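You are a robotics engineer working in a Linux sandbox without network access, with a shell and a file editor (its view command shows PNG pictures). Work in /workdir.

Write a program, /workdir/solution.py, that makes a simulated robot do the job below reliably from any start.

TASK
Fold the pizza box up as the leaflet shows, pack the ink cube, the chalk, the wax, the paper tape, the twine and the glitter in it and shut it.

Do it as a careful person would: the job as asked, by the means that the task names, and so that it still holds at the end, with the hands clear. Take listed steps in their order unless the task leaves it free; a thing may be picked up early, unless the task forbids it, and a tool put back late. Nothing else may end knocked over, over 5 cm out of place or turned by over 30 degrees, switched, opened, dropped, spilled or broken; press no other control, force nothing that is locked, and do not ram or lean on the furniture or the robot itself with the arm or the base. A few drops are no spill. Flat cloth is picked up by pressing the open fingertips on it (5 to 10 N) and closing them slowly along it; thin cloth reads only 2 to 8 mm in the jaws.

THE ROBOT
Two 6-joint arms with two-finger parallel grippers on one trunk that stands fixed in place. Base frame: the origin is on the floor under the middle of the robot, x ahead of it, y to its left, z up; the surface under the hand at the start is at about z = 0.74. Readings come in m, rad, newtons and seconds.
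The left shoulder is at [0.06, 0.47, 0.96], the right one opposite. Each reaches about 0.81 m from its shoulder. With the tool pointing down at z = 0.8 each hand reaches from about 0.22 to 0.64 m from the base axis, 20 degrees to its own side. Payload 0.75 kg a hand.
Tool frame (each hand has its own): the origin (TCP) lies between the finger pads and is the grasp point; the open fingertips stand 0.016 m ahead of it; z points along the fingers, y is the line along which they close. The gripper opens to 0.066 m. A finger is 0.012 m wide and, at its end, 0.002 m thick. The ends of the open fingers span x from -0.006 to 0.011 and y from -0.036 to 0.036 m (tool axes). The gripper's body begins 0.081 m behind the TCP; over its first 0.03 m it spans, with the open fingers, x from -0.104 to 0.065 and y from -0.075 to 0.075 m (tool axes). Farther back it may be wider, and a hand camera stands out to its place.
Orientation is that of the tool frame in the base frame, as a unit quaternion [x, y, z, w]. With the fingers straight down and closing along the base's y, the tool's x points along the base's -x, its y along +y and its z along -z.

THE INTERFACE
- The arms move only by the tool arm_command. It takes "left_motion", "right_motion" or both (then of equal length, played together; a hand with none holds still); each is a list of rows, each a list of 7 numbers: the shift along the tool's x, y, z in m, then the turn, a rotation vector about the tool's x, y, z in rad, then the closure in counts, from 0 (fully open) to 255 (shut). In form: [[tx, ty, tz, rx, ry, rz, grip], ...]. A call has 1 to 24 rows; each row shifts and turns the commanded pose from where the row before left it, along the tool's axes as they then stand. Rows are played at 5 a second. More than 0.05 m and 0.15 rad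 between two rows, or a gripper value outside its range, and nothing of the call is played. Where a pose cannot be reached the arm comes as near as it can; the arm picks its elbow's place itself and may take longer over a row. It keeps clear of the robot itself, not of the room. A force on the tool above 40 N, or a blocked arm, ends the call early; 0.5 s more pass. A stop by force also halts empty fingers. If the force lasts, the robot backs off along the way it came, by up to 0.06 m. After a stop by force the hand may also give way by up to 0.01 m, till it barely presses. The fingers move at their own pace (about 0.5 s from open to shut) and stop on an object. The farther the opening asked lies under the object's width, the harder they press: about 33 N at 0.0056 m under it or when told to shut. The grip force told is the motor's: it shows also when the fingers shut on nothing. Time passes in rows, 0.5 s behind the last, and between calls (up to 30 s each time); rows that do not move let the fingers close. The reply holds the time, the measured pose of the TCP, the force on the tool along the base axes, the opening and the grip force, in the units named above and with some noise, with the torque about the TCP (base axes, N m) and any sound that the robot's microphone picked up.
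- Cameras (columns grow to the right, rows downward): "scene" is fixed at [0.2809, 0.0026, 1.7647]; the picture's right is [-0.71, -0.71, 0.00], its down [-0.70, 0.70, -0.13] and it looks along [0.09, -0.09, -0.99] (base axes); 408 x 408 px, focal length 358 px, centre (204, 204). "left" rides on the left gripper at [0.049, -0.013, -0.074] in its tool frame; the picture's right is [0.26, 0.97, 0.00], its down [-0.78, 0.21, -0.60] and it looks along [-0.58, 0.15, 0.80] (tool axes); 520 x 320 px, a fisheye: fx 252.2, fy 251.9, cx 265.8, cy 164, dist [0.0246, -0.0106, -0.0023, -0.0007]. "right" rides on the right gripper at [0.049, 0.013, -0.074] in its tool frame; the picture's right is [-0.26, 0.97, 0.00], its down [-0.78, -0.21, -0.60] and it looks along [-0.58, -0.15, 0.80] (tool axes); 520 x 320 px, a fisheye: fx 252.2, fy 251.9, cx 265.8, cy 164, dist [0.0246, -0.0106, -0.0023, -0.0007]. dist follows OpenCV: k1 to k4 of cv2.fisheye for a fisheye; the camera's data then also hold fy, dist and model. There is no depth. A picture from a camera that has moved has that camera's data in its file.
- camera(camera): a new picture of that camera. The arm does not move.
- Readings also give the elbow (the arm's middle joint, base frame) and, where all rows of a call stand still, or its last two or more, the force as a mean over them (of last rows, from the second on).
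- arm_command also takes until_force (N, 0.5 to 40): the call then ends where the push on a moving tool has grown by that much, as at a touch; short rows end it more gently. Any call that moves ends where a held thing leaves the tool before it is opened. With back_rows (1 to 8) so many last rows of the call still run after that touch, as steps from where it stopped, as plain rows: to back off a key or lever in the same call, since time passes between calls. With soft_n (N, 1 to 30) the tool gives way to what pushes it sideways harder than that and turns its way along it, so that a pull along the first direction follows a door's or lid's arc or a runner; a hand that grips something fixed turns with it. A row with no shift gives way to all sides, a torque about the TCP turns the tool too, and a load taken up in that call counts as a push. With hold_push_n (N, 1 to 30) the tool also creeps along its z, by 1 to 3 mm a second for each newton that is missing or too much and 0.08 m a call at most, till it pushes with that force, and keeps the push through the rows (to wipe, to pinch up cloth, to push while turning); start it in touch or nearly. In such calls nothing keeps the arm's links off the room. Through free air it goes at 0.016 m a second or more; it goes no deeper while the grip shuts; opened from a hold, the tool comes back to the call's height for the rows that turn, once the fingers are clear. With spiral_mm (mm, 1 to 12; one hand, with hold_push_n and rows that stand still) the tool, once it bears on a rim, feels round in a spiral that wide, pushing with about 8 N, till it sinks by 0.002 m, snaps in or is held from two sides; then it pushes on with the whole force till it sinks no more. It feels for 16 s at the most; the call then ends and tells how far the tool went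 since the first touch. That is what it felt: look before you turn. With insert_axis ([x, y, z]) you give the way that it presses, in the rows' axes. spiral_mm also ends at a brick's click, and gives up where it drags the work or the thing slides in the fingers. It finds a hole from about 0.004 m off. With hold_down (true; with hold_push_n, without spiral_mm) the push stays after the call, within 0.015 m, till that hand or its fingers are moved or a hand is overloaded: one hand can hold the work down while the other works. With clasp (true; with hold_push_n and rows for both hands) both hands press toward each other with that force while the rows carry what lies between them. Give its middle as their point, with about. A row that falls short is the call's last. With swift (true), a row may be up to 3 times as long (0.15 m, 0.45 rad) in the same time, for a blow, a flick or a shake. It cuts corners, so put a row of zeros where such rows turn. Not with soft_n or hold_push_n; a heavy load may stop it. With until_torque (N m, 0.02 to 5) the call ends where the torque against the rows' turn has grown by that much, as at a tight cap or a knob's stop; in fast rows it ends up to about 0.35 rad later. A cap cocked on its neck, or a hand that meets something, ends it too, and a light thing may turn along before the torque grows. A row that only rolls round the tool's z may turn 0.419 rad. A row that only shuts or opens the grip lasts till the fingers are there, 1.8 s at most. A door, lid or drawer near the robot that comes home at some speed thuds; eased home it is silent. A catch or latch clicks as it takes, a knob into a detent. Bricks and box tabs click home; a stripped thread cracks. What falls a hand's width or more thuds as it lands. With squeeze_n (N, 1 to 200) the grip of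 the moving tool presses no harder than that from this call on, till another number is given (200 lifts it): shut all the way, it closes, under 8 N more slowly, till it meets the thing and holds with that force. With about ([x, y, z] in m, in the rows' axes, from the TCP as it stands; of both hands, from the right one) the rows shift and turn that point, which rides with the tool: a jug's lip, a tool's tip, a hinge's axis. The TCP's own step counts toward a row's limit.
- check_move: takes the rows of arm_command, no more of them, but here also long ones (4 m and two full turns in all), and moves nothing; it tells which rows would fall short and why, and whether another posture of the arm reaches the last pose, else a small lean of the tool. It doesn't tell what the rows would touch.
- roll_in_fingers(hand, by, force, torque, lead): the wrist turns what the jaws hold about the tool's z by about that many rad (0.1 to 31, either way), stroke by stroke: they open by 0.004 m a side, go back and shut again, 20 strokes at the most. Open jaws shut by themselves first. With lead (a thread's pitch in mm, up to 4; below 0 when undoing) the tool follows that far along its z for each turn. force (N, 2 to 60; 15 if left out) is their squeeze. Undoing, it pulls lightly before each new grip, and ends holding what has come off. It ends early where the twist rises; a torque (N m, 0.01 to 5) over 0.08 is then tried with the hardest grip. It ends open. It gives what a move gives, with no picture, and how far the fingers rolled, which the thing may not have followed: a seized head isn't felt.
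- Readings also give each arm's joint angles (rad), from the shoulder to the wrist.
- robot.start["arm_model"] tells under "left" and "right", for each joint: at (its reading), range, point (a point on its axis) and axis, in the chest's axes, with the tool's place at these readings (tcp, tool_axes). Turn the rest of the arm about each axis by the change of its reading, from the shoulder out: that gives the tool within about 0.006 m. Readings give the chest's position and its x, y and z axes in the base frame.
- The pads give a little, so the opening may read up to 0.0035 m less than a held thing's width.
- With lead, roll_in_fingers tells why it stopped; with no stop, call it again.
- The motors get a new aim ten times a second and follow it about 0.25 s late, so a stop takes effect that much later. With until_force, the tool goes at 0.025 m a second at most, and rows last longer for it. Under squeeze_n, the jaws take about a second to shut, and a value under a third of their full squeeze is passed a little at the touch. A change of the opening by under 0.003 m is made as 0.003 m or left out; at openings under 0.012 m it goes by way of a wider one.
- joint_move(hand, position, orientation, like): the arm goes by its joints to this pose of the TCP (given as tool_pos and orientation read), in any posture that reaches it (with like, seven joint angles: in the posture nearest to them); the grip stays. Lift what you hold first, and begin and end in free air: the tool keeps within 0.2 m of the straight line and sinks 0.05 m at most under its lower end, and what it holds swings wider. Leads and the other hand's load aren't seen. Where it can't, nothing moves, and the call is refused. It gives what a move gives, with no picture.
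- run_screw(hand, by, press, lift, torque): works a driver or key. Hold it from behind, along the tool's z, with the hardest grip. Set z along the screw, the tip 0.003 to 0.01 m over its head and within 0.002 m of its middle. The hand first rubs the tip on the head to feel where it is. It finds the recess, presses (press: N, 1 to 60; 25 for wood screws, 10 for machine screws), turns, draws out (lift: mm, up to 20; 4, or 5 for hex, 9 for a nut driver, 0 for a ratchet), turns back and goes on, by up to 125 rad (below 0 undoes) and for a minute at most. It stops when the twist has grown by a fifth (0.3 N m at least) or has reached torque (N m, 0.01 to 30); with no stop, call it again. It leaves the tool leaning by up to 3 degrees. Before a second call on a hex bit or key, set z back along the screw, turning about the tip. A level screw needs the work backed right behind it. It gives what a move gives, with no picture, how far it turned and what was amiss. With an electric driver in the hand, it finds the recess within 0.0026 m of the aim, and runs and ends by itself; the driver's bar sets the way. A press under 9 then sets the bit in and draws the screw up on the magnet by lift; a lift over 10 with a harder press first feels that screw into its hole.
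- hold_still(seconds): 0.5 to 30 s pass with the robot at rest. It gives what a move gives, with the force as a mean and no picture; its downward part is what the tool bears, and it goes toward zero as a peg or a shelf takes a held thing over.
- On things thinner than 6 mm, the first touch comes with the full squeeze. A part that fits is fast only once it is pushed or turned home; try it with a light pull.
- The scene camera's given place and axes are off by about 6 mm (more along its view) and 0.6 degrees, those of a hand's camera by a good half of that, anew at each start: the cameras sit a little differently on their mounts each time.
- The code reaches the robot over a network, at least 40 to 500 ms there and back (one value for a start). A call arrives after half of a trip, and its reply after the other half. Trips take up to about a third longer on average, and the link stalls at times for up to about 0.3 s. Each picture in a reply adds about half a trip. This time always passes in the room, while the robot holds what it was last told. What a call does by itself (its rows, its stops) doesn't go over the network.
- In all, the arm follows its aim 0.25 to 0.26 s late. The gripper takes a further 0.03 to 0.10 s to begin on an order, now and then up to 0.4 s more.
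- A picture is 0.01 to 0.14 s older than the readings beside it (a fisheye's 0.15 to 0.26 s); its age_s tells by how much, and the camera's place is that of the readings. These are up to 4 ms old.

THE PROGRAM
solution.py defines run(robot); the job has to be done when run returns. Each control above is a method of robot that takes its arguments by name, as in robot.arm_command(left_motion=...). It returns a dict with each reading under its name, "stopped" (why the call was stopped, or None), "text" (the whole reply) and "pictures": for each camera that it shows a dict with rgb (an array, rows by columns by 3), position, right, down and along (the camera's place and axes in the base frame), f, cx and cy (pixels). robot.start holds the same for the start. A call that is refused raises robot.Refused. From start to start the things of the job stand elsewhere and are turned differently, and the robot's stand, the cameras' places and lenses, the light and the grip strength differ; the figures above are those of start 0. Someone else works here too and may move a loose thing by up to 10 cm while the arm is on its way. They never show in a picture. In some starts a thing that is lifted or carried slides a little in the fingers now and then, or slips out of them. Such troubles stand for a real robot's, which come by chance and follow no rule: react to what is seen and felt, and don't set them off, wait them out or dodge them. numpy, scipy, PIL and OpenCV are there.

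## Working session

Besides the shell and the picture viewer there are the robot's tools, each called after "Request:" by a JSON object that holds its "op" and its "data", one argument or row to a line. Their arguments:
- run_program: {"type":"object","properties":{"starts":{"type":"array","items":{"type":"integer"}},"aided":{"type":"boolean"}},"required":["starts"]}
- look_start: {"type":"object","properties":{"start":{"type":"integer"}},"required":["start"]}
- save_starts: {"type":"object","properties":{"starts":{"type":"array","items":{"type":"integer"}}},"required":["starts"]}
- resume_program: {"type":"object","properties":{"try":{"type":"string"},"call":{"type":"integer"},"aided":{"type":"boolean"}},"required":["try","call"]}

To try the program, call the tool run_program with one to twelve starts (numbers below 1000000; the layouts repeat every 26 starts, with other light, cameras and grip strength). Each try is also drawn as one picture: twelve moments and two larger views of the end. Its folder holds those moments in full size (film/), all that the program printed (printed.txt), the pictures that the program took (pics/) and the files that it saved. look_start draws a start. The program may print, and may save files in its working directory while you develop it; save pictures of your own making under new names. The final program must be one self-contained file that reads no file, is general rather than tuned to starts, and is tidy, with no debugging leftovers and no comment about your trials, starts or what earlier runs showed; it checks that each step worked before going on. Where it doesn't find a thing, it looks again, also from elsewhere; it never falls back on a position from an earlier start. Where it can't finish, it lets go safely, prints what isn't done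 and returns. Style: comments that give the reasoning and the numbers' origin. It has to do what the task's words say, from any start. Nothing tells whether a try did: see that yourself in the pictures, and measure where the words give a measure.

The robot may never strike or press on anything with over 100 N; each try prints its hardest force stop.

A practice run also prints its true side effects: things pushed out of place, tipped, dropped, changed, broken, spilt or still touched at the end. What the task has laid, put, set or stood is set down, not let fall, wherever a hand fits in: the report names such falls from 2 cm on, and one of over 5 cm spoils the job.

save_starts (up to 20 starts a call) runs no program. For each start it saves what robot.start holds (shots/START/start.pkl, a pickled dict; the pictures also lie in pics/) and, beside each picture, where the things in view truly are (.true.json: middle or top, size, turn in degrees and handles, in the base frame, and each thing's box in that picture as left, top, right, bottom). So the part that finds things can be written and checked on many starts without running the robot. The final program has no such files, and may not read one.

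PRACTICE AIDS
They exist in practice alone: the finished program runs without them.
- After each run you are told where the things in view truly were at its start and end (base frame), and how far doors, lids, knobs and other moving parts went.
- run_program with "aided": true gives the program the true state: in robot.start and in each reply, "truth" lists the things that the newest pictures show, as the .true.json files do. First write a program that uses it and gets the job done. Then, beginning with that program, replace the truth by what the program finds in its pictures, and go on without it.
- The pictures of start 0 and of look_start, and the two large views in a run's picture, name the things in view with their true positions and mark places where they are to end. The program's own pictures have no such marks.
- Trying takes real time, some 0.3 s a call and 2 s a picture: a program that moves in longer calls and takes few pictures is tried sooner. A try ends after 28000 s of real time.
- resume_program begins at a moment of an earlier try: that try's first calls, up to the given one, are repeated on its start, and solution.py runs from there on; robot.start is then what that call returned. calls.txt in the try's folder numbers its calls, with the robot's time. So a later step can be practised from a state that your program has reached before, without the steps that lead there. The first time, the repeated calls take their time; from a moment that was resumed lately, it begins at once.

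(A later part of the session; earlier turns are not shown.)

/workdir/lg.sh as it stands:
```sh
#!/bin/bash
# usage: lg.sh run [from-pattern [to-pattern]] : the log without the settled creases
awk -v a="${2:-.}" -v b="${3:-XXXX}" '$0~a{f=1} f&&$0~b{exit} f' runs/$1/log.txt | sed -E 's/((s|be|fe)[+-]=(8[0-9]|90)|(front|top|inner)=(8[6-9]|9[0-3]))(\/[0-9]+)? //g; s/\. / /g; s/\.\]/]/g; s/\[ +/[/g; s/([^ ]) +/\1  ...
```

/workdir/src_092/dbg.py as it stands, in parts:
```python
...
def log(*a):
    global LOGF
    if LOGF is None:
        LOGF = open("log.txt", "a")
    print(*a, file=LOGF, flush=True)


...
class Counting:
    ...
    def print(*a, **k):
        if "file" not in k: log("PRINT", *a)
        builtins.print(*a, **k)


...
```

```bash
cd /workdir; ./lg.sh 093_start41 "raise the front wall" | grep -v lift_edge | head -150
```

```text
== [186] t=430 cpu=42 raise the front wall
 [187] let_go l [-27 47 60] lag [-2 -2 2] F [5 -15 -6] o 0 | [0.2 5.1 1.1]
[187] slide [364 -97 5] by [0 -30 -32] bow 0
 [190] travel r [-0 -87 75] lag [0 2 0] F [10 9 -4] o 66 | [0.2 5.1 1.1]
[192] look r True 0.87 err [-0.2 5.6 1.1] 0.3s
 [193] slide r [-0 -88 25] lag [-0 2 -1] F [3 2 3] o 30 | [-0.2 5.6 1.1]
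 [194] slide r [-1 -87 24] lag [-1 2 -2] F [3 2 5] o 2 | [-0.2 4.6 1.1]
 [195] slide r [-49 -105 25] lag [1 1 0] F [7 7 -7] o 2 | [-1.2 36.6 32.1]
 [196] slide r [-1 -89 26] lag [-1 1 0] F [7 7 -6] o 30 | [-0.8 6.1 1.1]
 [197] slide r [-1 -89 74] lag [-0 0 -1] F [1 -1 -9] o 66 | [-0.8 6.1 1.1]
[198] look r True 0.88 err [-0.1 5.7 1 ] 0.3s
[198] plan front left 0.89 st=15 sw=30 flip=-1 up= end=88 [365 -127 -27] [array([46., 15., 5])] 6.8s
 [200] travel r [55 -10 59] lag [-0 1 0] F [3 1 5] o 0 | [-0.1 5.7 1 ]
[201] look r True 0.79 err [0.2 5.7 1 ] 0.3s
 [202] hold r [45 18 7] lag [-1 3 1] F [-2 -2 11] o 0 | [-0.8 4.7 1 ]
 [203] hold r [45 18 6] lag [0 -0 -0] F [4 2 24] o 0 | [-0.8 4.7 1 ]
 [205] travel l [-129 7 46] lag [-4 -4 -0] F [0 -1 4] o 66 | [-0.8 4.7 1 ]
[207] look l True 0.98 err [-0.6 4.5 1 ] 0.3s
 [208] catch_edge l [-123 9 6] lag [-4 -2 0] F [-10 14 11] o 66 r [46 17 6] lag [0 -0 -0] F [2 0 23] o 0 | [-0.6 4.5 1 ]
 [209] catch_edge l [-119 11 7] lag [1 1 -1] F [-6 -3 -6] o 66 r [46 17 6] lag [0 -0 -0] F [3 -6 25] o 0 | [-0.6 4.5 1 ]
[223] lifted 32 front=4 top=8 be-=84
[224] look l True 0.98 err [-0.8 4.3 1.2] front=4/2 top=8/10 0.2s
 [226] raise_front l [-90 16 50] lag [9 5 4] F [-11 13 2] o 53 r [45 17 7] lag [1 0 -0] F [7 -2 25] o 0 | front=35 top=23 inner=11 [-0.8 4.3 1.2]
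 [228] raise_front l [-122 8 20] lag [-3 -3 -0] F [7 -13 -7] o 65 r [45 17 6] lag [0 0 -0] F [3 2 26] o 0 | front=17 top=10 [-0.8 4.3 1.2]
 [230] raise_front l [-39 14 56] lag [-1 3 -2] F [-13 19 6] o 37 r [45 17 6] lag [1 0 -0] F [5 0 26] o 0 | front=99 top=21 inner=5 s+=73 fe+=131 [-0.8 4.3 1.2]
 [232] raise_front l [-93 8 53] lag [-2 -2 0] F [9 -16 -6] o 49 r [45 17 7] lag [0 0 -0] F [-2 -1 23] o 0 | front=54 top=10 [-0.8 4.3 1.2]
 [233] raise_front l [-92 9 102] lag [-1 -2 -1] F [2 -1 -6] o 66 | front=54 top=10 s+=70 [-0.8 4.3 1.2]
[234] look l ['front', 'top', 'inner'] True 0.80 err [-2.1 0.1 1.1] front=54/50 top=10/17 s+=70/84 1.1s
== [234] t=528 cpu=52 roll the front wall over and lock it
 [235] let_go r [52 -3 60] lag [-2 2 1] F [8 6 -6] o 0 | front=54 top=10 s-=72 [-1.1 0.1 1.1]
[235] slide [365 -132 -27] by [0 30 16] bow 0
 [239] travel r [-2 -89 77] lag [-2 1 2] F [2 1 4] o 66 | front=54 top=10 s-=72 [-1.1 0.1 1.1]
[241] look r False 0.48 err [-1.1 0.1 1.1] front=54/50 top=10/17 s-=72/82 0.3s
PRINT roll the front wall over and lock it: the right hand does not make out the box
[241] WITHDRAW 
 [242] withdraw r [-5 -89 79] lag [-3 -0 2] F [1 1 -6] o 66 | front=54 top=10 s-=72 [-1.1 0.1 1.1]
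[248] survey [367 -127 -27] 0.94 [0.6 5 1.2] boards 2 leaflet [[657.0, -250.0], [621.0, 263.0]] ink c:0.72/6 chalk:0.93/8 wax:0.78/6 paper:0.88/6 twine:0.86/5 glitt:0.93/6 5.8s
[250] look r ['front', 'top', 'inner'] True 0.84 err [1.6 5.5 1.1] front=54/51 top=10/18 s+=70/71 s-=72/71 1.5s
[250] slide [368 -127 -27] by [0 30 16] bow 0.015
 [253] travel l [-2 90 75] lag [-2 -4 1] F [-8 11 2] o 66 | front=54 top=10 s+=70 [1.6 5.5 1.1]
[255] look l True 0.90 err [1.7 5.1 1 ] front=54/51 top=10/18 s+=70/69 0.2s
 [256] slide l [-3 91 23] lag [-3 -3 -1] F [-2 2 4] o 30 | front=54 top=10 s+=70 [1.7 5.1 1 ]
 [257] slide l [-4 91 21] lag [-4 -3 -3] F [5 -5 3] o 2 | front=54 top=10 s+=71 [1.7 7.1 -0 ]
 [258] slide l [-42 116 23] lag [-2 -1 -1] F [9 -12 -6] o 2 | front=54 top=10 s+=71 [-1.3 -24.9 -16 ]
 [259] slide l [-1 94 23] lag [-1 -0 -1] F [7 -9 -6] o 30 | front=54 top=10 s+=71 [-1.4 5.5 1.1]
 [260] slide l [1 93 74] lag [1 -0 -0] F [0 -2 -8] o 66 | front=54 top=10 s+=71 [-1.4 5.5 1.1]
[261] look l True 0.94 err [-0.1 4.5 1.4] front=54/51 top=10/18 s+=71/70 0.2s
[261] plan front left 0.89 st=55 sw=15 flip=1 up= end=90 [369 -97 -11] [array([35., -30., 5]), array([-47., -11., 42])] 7.1s
 [263] travel r [34 -57 59] lag [-2 1 1] F [4 1 4] o 0 | front=54 top=10 s-=72 [-0.1 4.5 1.4]
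[264] look r True 0.62 err [-0.3 4.8 1.2] front=54/51 top=10/18 s-=72/72 0.1s
 [265] hold r [34 -28 7] lag [-1 2 2] F [-9 -8 16] o 0 | front=54 top=10 s+=71 s-=72 [-1.3 3.8 1.2]
 [266] hold r [34 -28 7] lag [0 0 -0] F [-1 -0 25] o 0 | front=54 top=10 s+=71 s-=72 [-2.3 3.8 1.2]
 [268] travel l [-130 45 100] lag [-4 -5 1] F [0 -2 4] o 0 | top=10 s-=72 [-1.3 3.8 1.2]
[270] look l True 0.85 err [-0.6 3.8 1.2] top=10/18 s-=72/71 0.2s
 [271] roll_front l [-128 49 61] lag [-2 -1 2] F [1 -1 4] o 0 | front=54 top=10 s-=72 [-0.6 3.8 1.2]
 [272] roll_front l [-77 51 77] lag [-1 2 2] F [-1 -1 -3] o 0 r [34 -28 7] lag [0 0 -0] F [1 -2 25] o 0 | front=81 top=12 inner=2 s-=72 [-0.6 3.8 1.2]
 [273] roll_front l [-64 51 56] lag [2 1 1] F [0 -2 8] o 49 r [34 -28 7] lag [0 0 -0] F [-0 -3 25] o 0 | front=99 top=27 inner=11 fe+=124 s-=71 fe-=128 [-0.6 3.8 1.2]
 [274] roll_front l [-57 51 47] lag [3 1 -1] F [-5 7 7] o 49 r [34 -28 7] lag [0 0 0] F [-3 -2 23] o 0 | front=100 top=43 inner=12 s+=68 fe+=126 s-=71 [-0.6 3.8 1.2]
 [275] roll_front l [-54 51 40] lag [2 1 1] F [-4 8 12] o 53 r [34 -28 7] lag [-0 -0 0] F [-0 -0 22] o 0 | front=102 top=50 inner=14 s+=70 fe+=136 s-=70 [-0.6 3.8 1.2]
 [276] roll_front l [-52 49 38] lag [3 -1 10] F [-11 22 24] o 53 r [34 -28 7] lag [0 -0 -0] F [1 0 24] o 0 | front=102 top=52 inner=17 s+=72 fe+=141 s-=72 [-1.6 3.8 1.2]
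 !! call 277 arm_command stopped: stopped in row 5 (left hand): the force on the tool passed its limit at 40 N (the readings are from after the stop); the commanded pose is now the mea
PRINT roll the front wall over and lock it: stopped in row 5 (left hand): the force on the tool passed its limit at 40 N (the readings are from after the stop)
[277] WITHDRAW 
 [278] withdraw l [-50 44 41] lag [-1 -1 -0] F [1 -6 1] o 59 | front=101 top=54 inner=14 s+=72 fe+=138 s-=72 [-1.6 3.8 1.2]
 [279] withdraw l [-59 52 94] lag [-3 1 -5] F [5 -12 -5] o 59 | front=59 top=28 inner=5 s-=71 [-3.6 3.8 2.2]
 [280] withdraw l [-60 52 94] lag [-4 2 -6] F [4 -10 -6] o 59 | front=59 top=28 inner=5 s-=71 [-3.6 3.8 2.2]
 [281] withdraw r [34 -28 7] lag [0 0 0] F [-0 -0 0] o 0 | front=59 top=28 inner=5 s-=71 [-3.6 3.8 2.2]
 [282] withdraw r [33 -38 62] lag [-2 -1 -3] F [8 7 -6] o 0 | front=59 top=28 inner=5 s-=71 [-3.6 3.8 2.2]
 [283] withdraw r [34 -38 97] lag [-1 -1 -3] F [-2 -1 -8] o 0 | front=59 top=28 inner=5 s+=71 s-=71 [-3.6 3.8 2.2]
[290] survey [373 -96 -12] 0.98 [-0.3 5 1 ] boards 2 leaflet [[657.0, -250.0], [621.0, 263.0]] ink c:0.70/5 chalk:0.93/7 wax:0.77/6 paper:0.88/6 twine:0.86/5 glitt:0.92/6 4.9s
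[292] look r ['front', 'top', 'inner'] True 0.90 err [0.9 5.2 0.8] front=59/59 top=28/25 inner=5/6 s+=71/70 s-=71/71 1.9s
[292] plan front left 1.22 st=55 sw=15 flip=1 up= end=90 [374 -96 -12] [array([10., -60., 4]), array([-47., -11., 42])] 1.5s
 [294] travel r [10 -76 62] lag [-1 -0 -1] F [0 0 4] o 0 | front=59 top=28 inner=5 s-=71 [0.9 5.2 0.8]
[295] look r True 0.90 err [0.8 5.5 0.7] front=59/59 top=28/26 inner=5/6 s-=71/71 0.3s
 [296] hold r [11 -58 6] lag [1 2 2] F [-4 -4 12] o 0 | front=59 top=28 inner=5 s-=71 [-0.2 4.5 0.7]
 [297] hold r [11 -58 6] lag [0 -0 -0] F [1 1 25] o 0 | front=59 top=28 inner=5 s-=71 [-0.2 4.5 0.7]
[301] look l True 0.79 err [0.4 4.5 0.8] front=59/59 top=28/25 inner=5/7 s-=71/71 0.3s
 [302] roll_front l [-108 49 75] lag [1 -1 1] F [1 -2 5] o 0 | front=59 top=28 inner=5 s+=71 s-=71 [0.4 4.5 0.8]
 [303] roll_front l [-66 52 75] lag [4 2 2] F [7 -13 -4] o 6 r [11 -58 6] lag [0 -0 -0] F [1 0 25] o 0 | front=80 top=32 inner=6 s+=71 s-=71 [0.4 4.5 0.8]
 [304] roll_front l [-61 54 55] lag [5 4 -0] F [1 -3 5] o 49 r [11 -58 6] lag [0 -0 -0] F [-2 -2 26] o 0 | front=94 top=41 inner=12 s+=74 fe+=106 s-=74 fe-=106 [0.4 4.5 0.8]
 [305] roll_front l [-57 55 46] lag [3 5 -2] F [-5 11 8] o 49 r [11 -58 6] lag [0 -0 -0] F [-2 -2 23] o 0 | front=95 top=49 inner=17 s+=76 fe+=111 s-=76 fe-=111 [0.4 4.5 0.8]
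 [306] roll_front l [-55 53 39] lag [2 3 0] F [-7 13 14] o 52 r [11 -58 6] lag [0 -0 -0] F [2 -0 24] o 0 | front=95 top=50 inner=31 s+=78 fe+=114 s-=78 fe-=114 [-0.6 4.5 0.8]
 [307] roll_front l [-52 49 34] lag [3 -0 7] F [-7 14 19] o 53 r [11 -58 6] lag [0 -0 -0] F [2 0 22] o 0 | front=94 top=43 inner=47 s+=79 fe+=113 s-=79 fe-=113 [-0.6 4.5 0.8]
 [308] roll_front l [-49 47 34] lag [6 -3 14] F [-6 17 23] o 47 r [11 -59 6] lag [0 -1 -0] F [-2 1 25] o 0 | front=94 top=40 inner=55 fe+=112 fe-=112 [-0.6 5.5 0.8]
 [309] roll_front l [-49 46 35] lag [8 -4 19] F [-6 16 23] o 41 r [11 -59 6] lag [0 -1 -0] F [2 5 24] o 0 | top=31 inner=70 fe+=109 fe-=108 [-0.6 5.5 0.8]
 [310] roll_front l [-57 45 23] lag [3 -5 9] F [1 2 10] o 31 r [11 -58 6] lag [0 -0 0] F [1 4 22] o 0 | top=33 inner=104 [-0.6 5.5 0.8]
 [311] rock l [-64 48 15] lag [-2 -2 1] F [-13 17 4] o 36 | front=80 top=28 inner=55 [0.4 5.5 0.8]
 [312] rock l [-66 46 16] lag [-4 -4 2] F [-6 8 6] o 10 | top=10 inner=30 [-2.6 7.5 1.8]
 [313] rock l [-65 46 17] lag [5 -4 -1] F [16 -27 -11] o 7 | top=8 inner=23 [-2.6 7.5 1.8]
 [314] rock l [-68 47 17] lag [3 -3 -1] F [14 -24 -12] o 6 | top=5 inner=20 [-0.6 5.5 0.8]
 [315] rock l [-68 46 17] lag [2 -3 -1] F [13 -22 -10] o 6 | top=5 inner=16 [-0.6 5.5 0.8]
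 [316] rock l [-67 47 17] lag [1 -3 -1] F [11 -21 -10] o 5 | top=4 inner=11 [-0.6 5.5 0.8]
 [317] rock l [-67 47 18] lag [0 -3 -0] F [11 -19 -10] o 5 | top=4 inner=7 [-0.6 5.5 0.8]
 [319] rock l [-68 47 17] lag [-3 -3 -1] F [-8 10 2] o 6 | top=6 inner=9 [-0.6 5.5 0.8]
 [320] let_go r [14 -73 63] lag [3 1 -0] F [8 7 -5] o 0 | top=6 inner=9 [-4.6 2.5 0.8]
 [324] travel r [-43 -5 80] lag [4 6 17] F [-9 -15 27] o 0 | front=81 top=6 inner=24 [-8.6 1.5 0.8]
 !! call 326 arm_command stopped: stopped in row 3 (right hand): the force on the tool passed its limit at 40 N (the readings are from after the stop); the commanded pose is now the me
PRINT roll the front wall over and lock it: stopped in row 3 (right hand): the force on the tool passed its limit at 40 N (the readings are from after the stop)
[326] WITHDRAW 
 [327] withdraw l [-61 56 15] lag [-1 -1 0] F [-5 8 2] o 21 | front=68 top=14 inner=25 [-14.6 -2.5 -0.2]
 [328] withdraw l [-63 62 72] lag [-2 -1 -2] F [-0 0 -7] o 21 | front=60 top=15 inner=26 [-15.6 -5.5 1.8]
 [329] withdraw l [-63 62 99] lag [-2 -0 -1] F [-0 -1 -7] o 21 | front=59 top=15 inner=26 [-15.6 -5.5 1.8]
 [330] withdraw r [-41 -2 78] lag [-3 -2 -4] F [3 7 -9] o 0 | front=59 top=15 inner=26 [-15.6 -5.5 1.8]
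[340] watch: MOVED [389 -84 -13] [0.1 5.6 1.1]
[341] survey [389 -84 -13] 0.96 [0.1 5.5 1.1] boards 2 leaflet [[670.0, -251.0], [626.0, 261.0]] ink c:0.72/5 chalk:0.93/7 wax:0.77/6 paper:0.89/6 twine:0.86/5 glitt:0.92/6 7.3s
[343] look r ['front', 'top', 'inner'] True 0.90 err [1.1 5.6 1.2] front=59/58 top=15/21 inner=26/20 2.2s
[343] slide [390 -84 -13] by [-15 -30 0] bow 0
 [345] travel r [-1 -91 75] lag [-1 -1 -0] F [2 2 4] o 66 | front=59 top=15 inner=26 [1.1 5.6 1.2]
[347] look r True 0.86 err [0.6 5.6 1.2] front=59/58 top=15/21 inner=26/20 0.3s
 [348] slide r [-0 -91 24] lag [-0 0 -1] F [3 2 5] o 30 | front=59 top=15 inner=26 [0.6 5.6 1.2]
 [349] slide r [-1 -92 23] lag [-1 -2 -2] F [0 1 4] o 2 | front=59 top=15 inner=26 [0.6 7.6 1.2]
 [350] slide r [-7 -123 25] lag [0 1 -0] F [8 8 -6] o 2 | front=59 top=15 inner=26 s-=79 [12.6 36.6 1.2]
 [351] slide r [-0 -91 25] lag [0 -0 0] F [8 7 -5] o 30 | front=58 top=15 inner=26 s-=79 [-0.9 7.6 1.2]
 [352] slide r [0 -93 75] lag [1 -2 -1] F [-1 -0 -8] o 66 | front=58 top=15 inner=26 s-=79 [-0.9 7.6 1.2]
[353] look r True 0.89 err [-0 5.3 0.6] front=58/58 top=15/21 inner=26/20 s-=79/80 0.2s
[353] plan front left 1.25 st=45 sw=25 flip=1 up= end=90 [376 -117 -13] [array([35., -30., 5]), array([-47., -11., 42])] 20.5s
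 [355] travel r [36 -59 58] lag [0 -0 -0] F [2 1 4] o 0 | front=58 top=15 inner=26 s-=79 [-0 5.3 0.6]
[356] look r True 0.85 err [0.2 5.6 0.5] front=58/58 top=15/21 inner=26/20 s-=79/80 0.3s
 [357] hold r [36 -29 7] lag [1 1 1] F [-7 -6 16] o 0 | front=58 top=15 s-=79 [-1.8 3.6 0.5]
 [358] hold r [36 -29 7] lag [-0 -0 0] F [0 1 22] o 0 | front=58 top=15 s-=79 [-1.8 3.6 0.5]
[362] look l True 0.86 err [-1.7 3.9 0.6] top=15/21 inner=26/20 s-=79/80 0.3s
 [363] roll_front l [-107 39 78] lag [-1 -2 2] F [2 -2 4] o 0 | front=58 top=15 inner=26 s-=79 [-1.7 3.9 0.6]
 [364] roll_front l [-66 42 74] lag [5 2 1] F [7 -14 -4] o 11 r [36 -30 7] lag [-0 -0 -0] F [3 2 22] o 0 | front=69 top=22 inner=43 s-=79 [-1.7 3.9 0.6]
 [365] roll_front l [-64 45 51] lag [2 5 -5] F [1 -2 5] o 49 r [36 -30 7] lag [-0 -0 -0] F [1 1 23] o 0 | front=65 top=20 inner=37 s-=79 [-1.7 3.9 0.6]
 [366] roll_front l [-54 44 52] lag [7 4 4] F [-7 13 15] o 49 r [36 -30 7] lag [-0 -1 -0] F [3 2 24] o 0 | front=81 top=20 inner=37 s-=79 [-1.7 3.9 0.6]
 [367] roll_front l [-56 44 33] lag [1 4 -7] F [-2 3 4] o 54 r [36 -30 7] lag [-0 -1 -0] F [3 2 25] o 0 | front=62 top=20 inner=37 s-=79 [-1.7 3.9 0.6]
 [368] roll_front l [-60 42 19] lag [-5 1 -9] F [-2 2 4] o 54 r [36 -30 7] lag [-0 -1 -0] F [-0 2 25] o 0 | front=59 top=20 inner=37 s-=79 [-1.7 3.9 0.6]
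 [369] roll_front l [-65 41 11] lag [-9 1 -10] F [-4 10 6] o 47 r [36 -30 7] lag [-0 -1 -0] F [-4 -0 24] o 0 | front=59 top=20 inner=37 s-=79 [-1.7 3.9 0.6]
 [370] roll_front l [-74 35 8] lag [-16 -5 -9] F [-7 10 3] o 39 r [36 -30 7] lag [-0 -1 -0] F [-4 1 26] o 0 | front=59 top=20 inner=37 s-=79 [-1.7 3.9 0.6]
 [371] roll_front l [-73 34 9] lag [-14 -6 -5] F [-5 9 3] o 30 r [36 -30 7] lag [-0 -1 -0] F [-2 2 26] o 0 | front=59 top=20 inner=37 s-=79 [-1.7 3.9 0.6]
 [372] rock l [-65 38 15] lag [-4 -3 -0] F [-13 16 3] o 36 | front=78 top=20 inner=37 s-=79 [-1.7 3.9 0.6]
 [373] rock l [-68 36 16] lag [-7 -4 1] F [-11 12 4] o 10 | top=12 inner=29 s-=79 [-2.7 4.9 0.6]
 [374] rock l [-67 37 18] lag [3 -3 0] F [16 -25 -12] o 7 | top=7 inner=23 s-=79 [-2.7 4.9 0.6]
 [375] rock l [-66 38 18] lag [4 -2 -0] F [15 -24 -12] o 6 | top=6 inner=19 s-=79 [-2.7 3.9 1.6]
 [376] rock l [-66 40 17] lag [3 -1 -1] F [14 -24 -12] o 5 | top=6 inner=14 s+=79 s-=79 [-1.7 2.9 1.6]
 [377] rock l [-67 40 16] lag [2 -0 -2] F [14 -22 -13] o 5 | top=5 inner=10 s+=79 s-=79 [-1.7 2.9 1.6]
 [378] rock l [-67 40 16] lag [0 -0 -3] F [13 -20 -12] o 5 | top=5 inner=8 s+=79 s-=79 [-1.7 2.9 1.6]
 [380] rock l [-68 40 16] lag [-3 0 -3] F [-8 11 2] o 6 | top=7 inner=11 s+=79 s-=79 [-1.7 2.9 1.6]
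 [381] let_go r [39 -58 58] lag [2 0 -1] F [9 5 -8] o 0 | top=7 inner=11 s+=79 s-=79 [-5.7 0.9 0.6]
 [385] travel r [-39 -5 81] lag [7 6 19] F [-8 -12 28] o 0 | front=78 top=7 inner=28 s+=79 s-=79 [-14.7 -4.1 -0.4]
 !! call 387 arm_command stopped: stopped in row 3 (right hand): the force on the tool passed its limit at 40 N (the readings are from after the stop); the commanded pose is now the me
PRINT roll the front wall over and lock it: stopped in row 3 (right hand): the force on the tool passed its limit at 40 N (the readings are from after the stop)
[387] WITHDRAW 
 [388] withdraw l [-61 48 13] lag [0 -2 2] F [4 -4 -0] o 25 | front=62 top=14 inner=24 s+=77 s-=79 [-19.7 -8.1 -1.4]
 [389] withdraw l [-63 58 66] lag [-1 0 -3] F [4 -7 -6] o 25 | front=59 top=14 inner=25 s+=77 s-=79 [-20.7 -10.1 -0.4]
 [390] withdraw l [-62 57 99] lag [0 -1 -1] F [-1 -1 -6] o 25 | front=59 top=14 inner=25 s+=77 s-=79 [-20.7 -10.1 -0.4]
 [391] withdraw r [-38 -3 80] lag [-2 -2 -2] F [3 6 -9] o 0 | front=59 top=14 inner=25 s+=77 s-=79 [-20.7 -10.1 -0.4]
[400] watch: MOVED [397 -100 -12] [-0.2 5.5 1.2]
[401] survey [397 -100 -12] 0.96 [-0.2 5.5 1.2] boards 2 leaflet [[680.0, -252.0], [627.0, 256.0]] ink c:0.71/5 chalk:0.93/8 wax:0.78/6 paper:0.89/6 twine:0.86/5 glitt:0.92/6 7.2s
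[403] look r ['front', 'top', 'inner'] True 0.89 err [0.7 5.5 1.2] front=59/58 inner=25/19 s+=77/77 s-=79/79 1.9s
```

```bash
cd /workdir && cat > t36.py <<'E'
import re,glob,sys
def ang(l):
    l=l.split('|')[-1]
    return '/'.join((re.search(r'\b'+k+r'=(-?\d+)',l) or [0,'0'])[1] for k in ('front','top','inner'))
for p in sys.argv[1:]:
  for f in sorted(glob.glob(f'runs/{p}/log.txt')):
    out=[];on=False
    for l in open(f):
        if l.startswith('==') : on='front wall' in l; 
        if not on: continue
        if ' plan front' in l: out.append('\n     '+' '.join(l.split()[3:4]+l.split()[5:8]))
        if ' lifted ' in l: out.append('L'+l.split()[2]+('!' if 'LOST' in l else '')+':'+ang(l))
        if ' raise_front ' in l: out.append(ang(l))
        if ' roll_front ' in l and l.count('lag')==2: out.append(ang(l))
        if 'PRINT' in l: out.append('<'+l.split(':',1)[1].strip()[:18]+'>')
        if 'click' in l: out.append('CLICK')
    print(f.split('/')[1],' '.join(out))
E
python3 t36.py '09[023]_*' | cut -c1-200
```

```text
090_start1 
     right st=-15 sw=-15 flip=-1 L28:0/24/0 36/42/5 18/24/0 91/14/-6 50/22/0 50/22/0 
     right st=-55 sw=-25 flip=1 76/29/2 91/52/9 91/62/12 91/76/16 91/80/37 90/98/39 90/98/47 90/98/56 CLICK
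090_start12 
     right st=-15 sw=0 flip=1 L28:0/12/0 22/36/13 9/18/0 91/37/7 50/19/0 50/19/0 
     right st=-55 sw=-15 flip=-1 76/22/2 91/40/10 91/54/12 91/71/12 91/91/12 91/98/24 91/98/34 91/98/44 CLICK
090_start19 
     left st=0 sw=30 flip=1 L26:0/2/0 20/64/9 8/34/0 91/52/3 49/34/0 49/34/0 
     left st=55 sw=15 flip=1 72/0/2 88/0/6 90/0/9 91/0/13 91/0/14 90/0/30 90/0/40 90/0/47 CLICK
090_start23 
     left st=0 sw=0 flip=1 L25:0/0/0 0/11/0 0/11/0 0/11/0 0/11/0 0/11/0 <not as it should b> 
     left st=15 sw=0 flip=-1 L30:0/23/2 16/50/11 4/26/2 86/52/9 47/28/2 47/28/2 
     left st=55 sw=15 flip=1 73/33/3 91/46/8 91/59/11 91/75/14 91/78/31 89/98/31 90/98/38 90/98/47 CLICK
090_start3 
     left st=15 sw=0 flip=1 L29:0/13/0 16/43/13 4/22/0 86/54/10 46/29/0 46/29/0 
     left st=45 sw=15 flip=1 71/35/2 89/51/8 91/62/10 91/76/12 91/74/36 89/98/36 89/98/45 89/98/54 CLICK
090_start5 
     right st=0 sw=-15 flip=1 L25:0/2/0 20/45/14 8/24/0 91/44/7 50/24/0 50/24/0 
     right st=-55 sw=-15 flip=-1 76/28/2 91/48/9 91/60/11 91/77/12 91/94/13 91/98/28 91/98/38 91/98/46 CLICK
090_start7 
     right st=-15 sw=0 flip=1 L30:0/22/4 19/47/12 7/24/4 91/46/9 50/24/4 50/24/4 
     right st=-55 sw=-15 flip=-1 74/28/5 91/43/10 91/54/13 92/64/18 91/54/53 91/60/71 89/65/77 87/67/83 CLICK
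090_start9 
     left st=0 sw=0 flip=1 L25:0/6/0 14/46/14 0/24/0 84/54/8 46/28/0 46/28/0 
     left st=55 sw=15 flip=1 71/34/2 91/48/7 91/58/10 91/71/14 91/66/41 89/89/43 88/96/44 88/97/51 <not as it should b> 
     left st=45 sw=25 flip=-1 52/55/56 55/55/56 67/76/33 78/84/23 87/96/0 <stopped in row 3 (> 
     left st=55 sw=5 flip=1 61/58/29 53/56/29 64/86/19 76/93/10 <stopped in row 5 (> 
     left st=45 sw=25 flip=1 60/58/28 54/61/29 66/88/16 79/95/6 <stopped in row 5 (> 
     left st=55 sw=5 flip=1 60/58/28 53/58/28 63/87/19 77/95/7 <stopped in row 5 (> 
     right st=-45 sw=-25 flip=1 60/58/28 54/64/28 45/87/26 16/98/30 0/105/46 0/120/46 0/118/50 0/112/55 <not as it should b> <roll the front wal>
092_start10 
     left st=15 sw=0 flip=1 L29:3/2/0 16/42/16 4/22/4 87/44/11 47/23/4 47/23/4 
     right st=-45 sw=-25 flip=1 74/27/6 91/46/12 92/58/13 92/65/22 92/57/48 90/77/61 87/84/65 88/86/71 CLICK
092_start11 
     right st=0 sw=-15 flip=1 L25!:0/8/0 19/45/14 7/23/0 91/43/6 50/24/0 50/24/0 
     right st=-55 sw=-5 flip=-1 76/27/2 91/45/9 91/57/11 92/66/19 91/59/44 89/66/63 87/72/68 87/73/75 CLICK
092_start13 
     right st=-15 sw=0 flip=1 L22!:0/0/0 0/0/0 0/0/0 0/0/0 0/0/0 0/0/0 <not as it should b> 
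     right st=0 sw=-15 flip=1 L28:0/9/0 19/41/14 7/21/0 91/37/6 50/21/0 50/21/0 
     right st=-55 sw=-5 flip=-1 72/26/3 91/43/10 91/53/11 92/66/17 91/57/49 89/66/66 87/73/71 87/74/77 CLICK
092_start14 
     right st=0 sw=-30 flip=-1 L29:0/2/0 19/65/9 7/35/0 81/49/4 44/35/0 44/35/0 
     right st=-55 sw=-25 flip=1 67/44/3 82/62/7 84/70/10 90/73/13 90/91/14 90/98/30 90/98/39 89/98/47 CLICK
092_start16 
     left st=15 sw=15 flip=1 L31:0/20/0 34/45/8 16/23/0 83/28/-4 46/23/0 46/23/0 
     left st=55 sw=5 flip=1 72/30/3 91/47/9 91/59/11 91/74/12 91/89/15 90/98/25 91/98/36 91/98/43 <stopped in row 2 (> 
     left st=55 sw=25 flip=-1 52/57/53 52/57/53 66/57/53 88/56/53 91/55/53 91/55/53 91/55/53 91/55/53 74/59/55 79/59/64 81/54/79 86/62/87 87/70/89 CLICK
092_start17 
     right st=-15 sw=0 flip=1 L30:0/10/0 18/40/14 6/21/0 87/47/9 47/25/0 47/25/0 
     right st=-55 sw=-15 flip=-1 70/31/3 91/42/7 91/56/10 91/71/14 91/67/41 90/89/44 88/97/46 88/97/52 CLICK
092_start18 
     left st=15 sw=0 flip=1 L16!:0/14/3 <its edge slipped o> 
     left st=15 sw=0 flip=-1 L8!:0/16/4 <its edge slipped o> 
     left st=0 sw=15 flip=-1 L6!:0/16/4 <its edge slipped o> 
     left st=15 sw=15 flip=1 L7!:0/18/4 <its edge slipped o> 
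     left st=15 sw=-15 flip=1 L6!:0/18/5 <its edge slipped o> 
     left st=0 sw=30 flip=-1 L5!:0/18/5 <its edge slipped o> <raise the front wa>
092_start4 
     right st=0 sw=-15 flip=-1 L27!:0/26/0 44/38/3 21/27/0 91/35/0 50/27/0 50/27/0 
     right st=-55 sw=-15 flip=-1 74/32/2 91/49/7 91/61/12 91/72/17 91/66/45 89/90/46 88/95/48 88/97/53 CLICK
092_start6 
     right st=-15 sw=0 flip=-1 L27!:0/20/0 21/44/9 8/22/0 91/44/7 49/23/0 49/23/0 
     right st=-45 sw=-25 flip=-1 76/27/2 91/44/8 91/57/11 92/67/18 91/58/49 89/75/58 87/85/59 88/87/66 CLICK
092_start8 
     right st=-15 sw=0 flip=1 L20!:0/5/18 19/19/40 7/8/20 91/25/38 50/12/20 50/12/20 
     right st=-55 sw=-5 flip=-1 78/14/22 91/24/38 91/33/44 91/49/46 91/67/46 89/88/46 88/95/48 88/97/53 CLICK
093_start26 
     left st=15 sw=15 flip=1 L28:0/16/0 24/42/11 10/22/0 92/40/6 50/22/0 50/22/0 
     left st=55 sw=5 flip=1 75/26/3 92/42/9 92/56/11 92/57/29 92/47/56 91/48/78 89/50/88 88/54/95 CLICK
093_start27 
     right st=-15 sw=-15 flip=-1 L27!:0/25/0 35/45/6 17/26/0 92/47/4 51/26/0 51/26/0 
     right st=-55 sw=-25 flip=1 76/30/2 91/50/8 91/60/12 91/70/17 91/63/44 87/92/48 88/94/51 88/96/55 CLICK
093_start28 
     left st=0 sw=30 flip=1 L17!:0/11/3 18/43/16 6/22/6 91/40/10 50/22/6 50/22/6 
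     left st=55 sw=15 flip=1 76/26/6 91/41/13 91/54/15 91/70/16 91/80/24 90/98/27 90/98/37 90/98/45 CLICK
093_start29 
     left st=0 sw=0 flip=1 L30:5/0/0 24/29/15 10/14/0 91/35/8 50/17/0 50/17/0 
     left st=55 sw=5 flip=1 77/21/2 91/42/11 91/56/12 90/70/12 87/95/12 87/98/28 88/98/37 88/98/46 CLICK
093_start31 
     right st=-15 sw=0 flip=1 L29:0/12/0 21/37/13 8/18/0 91/40/7 50/21/0 50/21/0 
     right st=-55 sw=-15 flip=-1 74/26/3 91/43/9 91/58/11 91/69/17 91/63/42 89/84/49 87/89/51 88/93/56 CLICK
093_start33 
     right st=-15 sw=0 flip=1 L31:0/12/0 14/50/13 0/26/0 85/60/8 46/33/0 46/33/0 
     right st=-55 sw=-15 flip=-1 70/39/2 87/54/6 90/63/10 91/77/13 91/77/31 90/98/32 90/98/39 90/98/48 CLICK
093_start35 
     right st=-15 sw=-15 flip=1 L27!:0/9/0 13/49/14 0/26/0 83/56/8 45/30/0 45/30/0 
     left st=55 sw=15 flip=1 70/36/2 88/52/8 91/60/10 91/74/11 90/85/19 89/98/31 89/98/40 88/98/48 CLICK
093_start38 
     right st=-15 sw=0 flip=1 L24!:3/17/0 23/40/10 10/20/0 92/39/6 50/20/0 50/20/0 
     right st=-55 sw=-15 flip=-1 76/24/3 92/43/10 92/56/11 92/62/22 92/52/52 90/57/74 88/60/81 88/61/90 CLICK
093_start41 
     left st=15 sw=30 flip=-1 L32:4/8/0 35/23/11 17/10/0 99/21/5 54/10/0 54/10/0 <the right hand doe> 
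     left st=55 sw=15 flip=1 81/12/2 99/27/11 100/43/12 102/50/14 102/52/17 <stopped in row 5 (> 
     left st=55 sw=15 flip=1 80/32/6 94/41/12 95/49/17 95/50/31 94/43/47 94/40/55 93/31/70 88/33/104 <stopped in row 3 (> 
     left st=45 sw=25 flip=1 69/22/43 65/20/37 81/20/37 62/20/37 59/20/37 59/20/37 59/20/37 59/20/37 <stopped in row 3 (> 
     left st=55 sw=25 flip=-1 70/21/40 79/27/55 82/30/63 85/34/70 91/29/85 88/31/94 88/32/98 88/33/105 <stopped in row 3 (> 
     left st=45 sw=25 flip=1 68/19/47 64/30/58 80/40/60 89/41/61 92/42/62 <stopped in row 4 (> <roll the front wal>
093_start44 
     left st=15 sw=0 flip=1 L34:0/20/0 22/43/9 9/21/0 92/43/6 50/22/0 50/22/0 
     left st=55 sw=15 flip=1 76/26/2 91/45/9 92/61/11 92/62/25 91/54/53 91/58/74 87/64/82 88/64/87 <not as it should b> 
     left st=55 sw=25 flip=-1 52/42/71 50/45/73 47/49/69 43/59/61 <stopped in row 4 (> 
     left st=55 sw=25 flip=-1 33/42/71 56/42/71 85/42/71 89/41/71 89/41/71 90/41/71 91/41/71 65/42/71 53/42/71 47/42/71 46/34/62 <stopped in row 2 (> 
     left st=55 sw=25 flip=-1 49/27/54 49/27/54 65/27/54 88/27/54 91/27/54 91/27/54 90/27/54 91/27/54 88/27/70 92/22/82 88/36/99 88/42/101 88/47/103 CLICK
```

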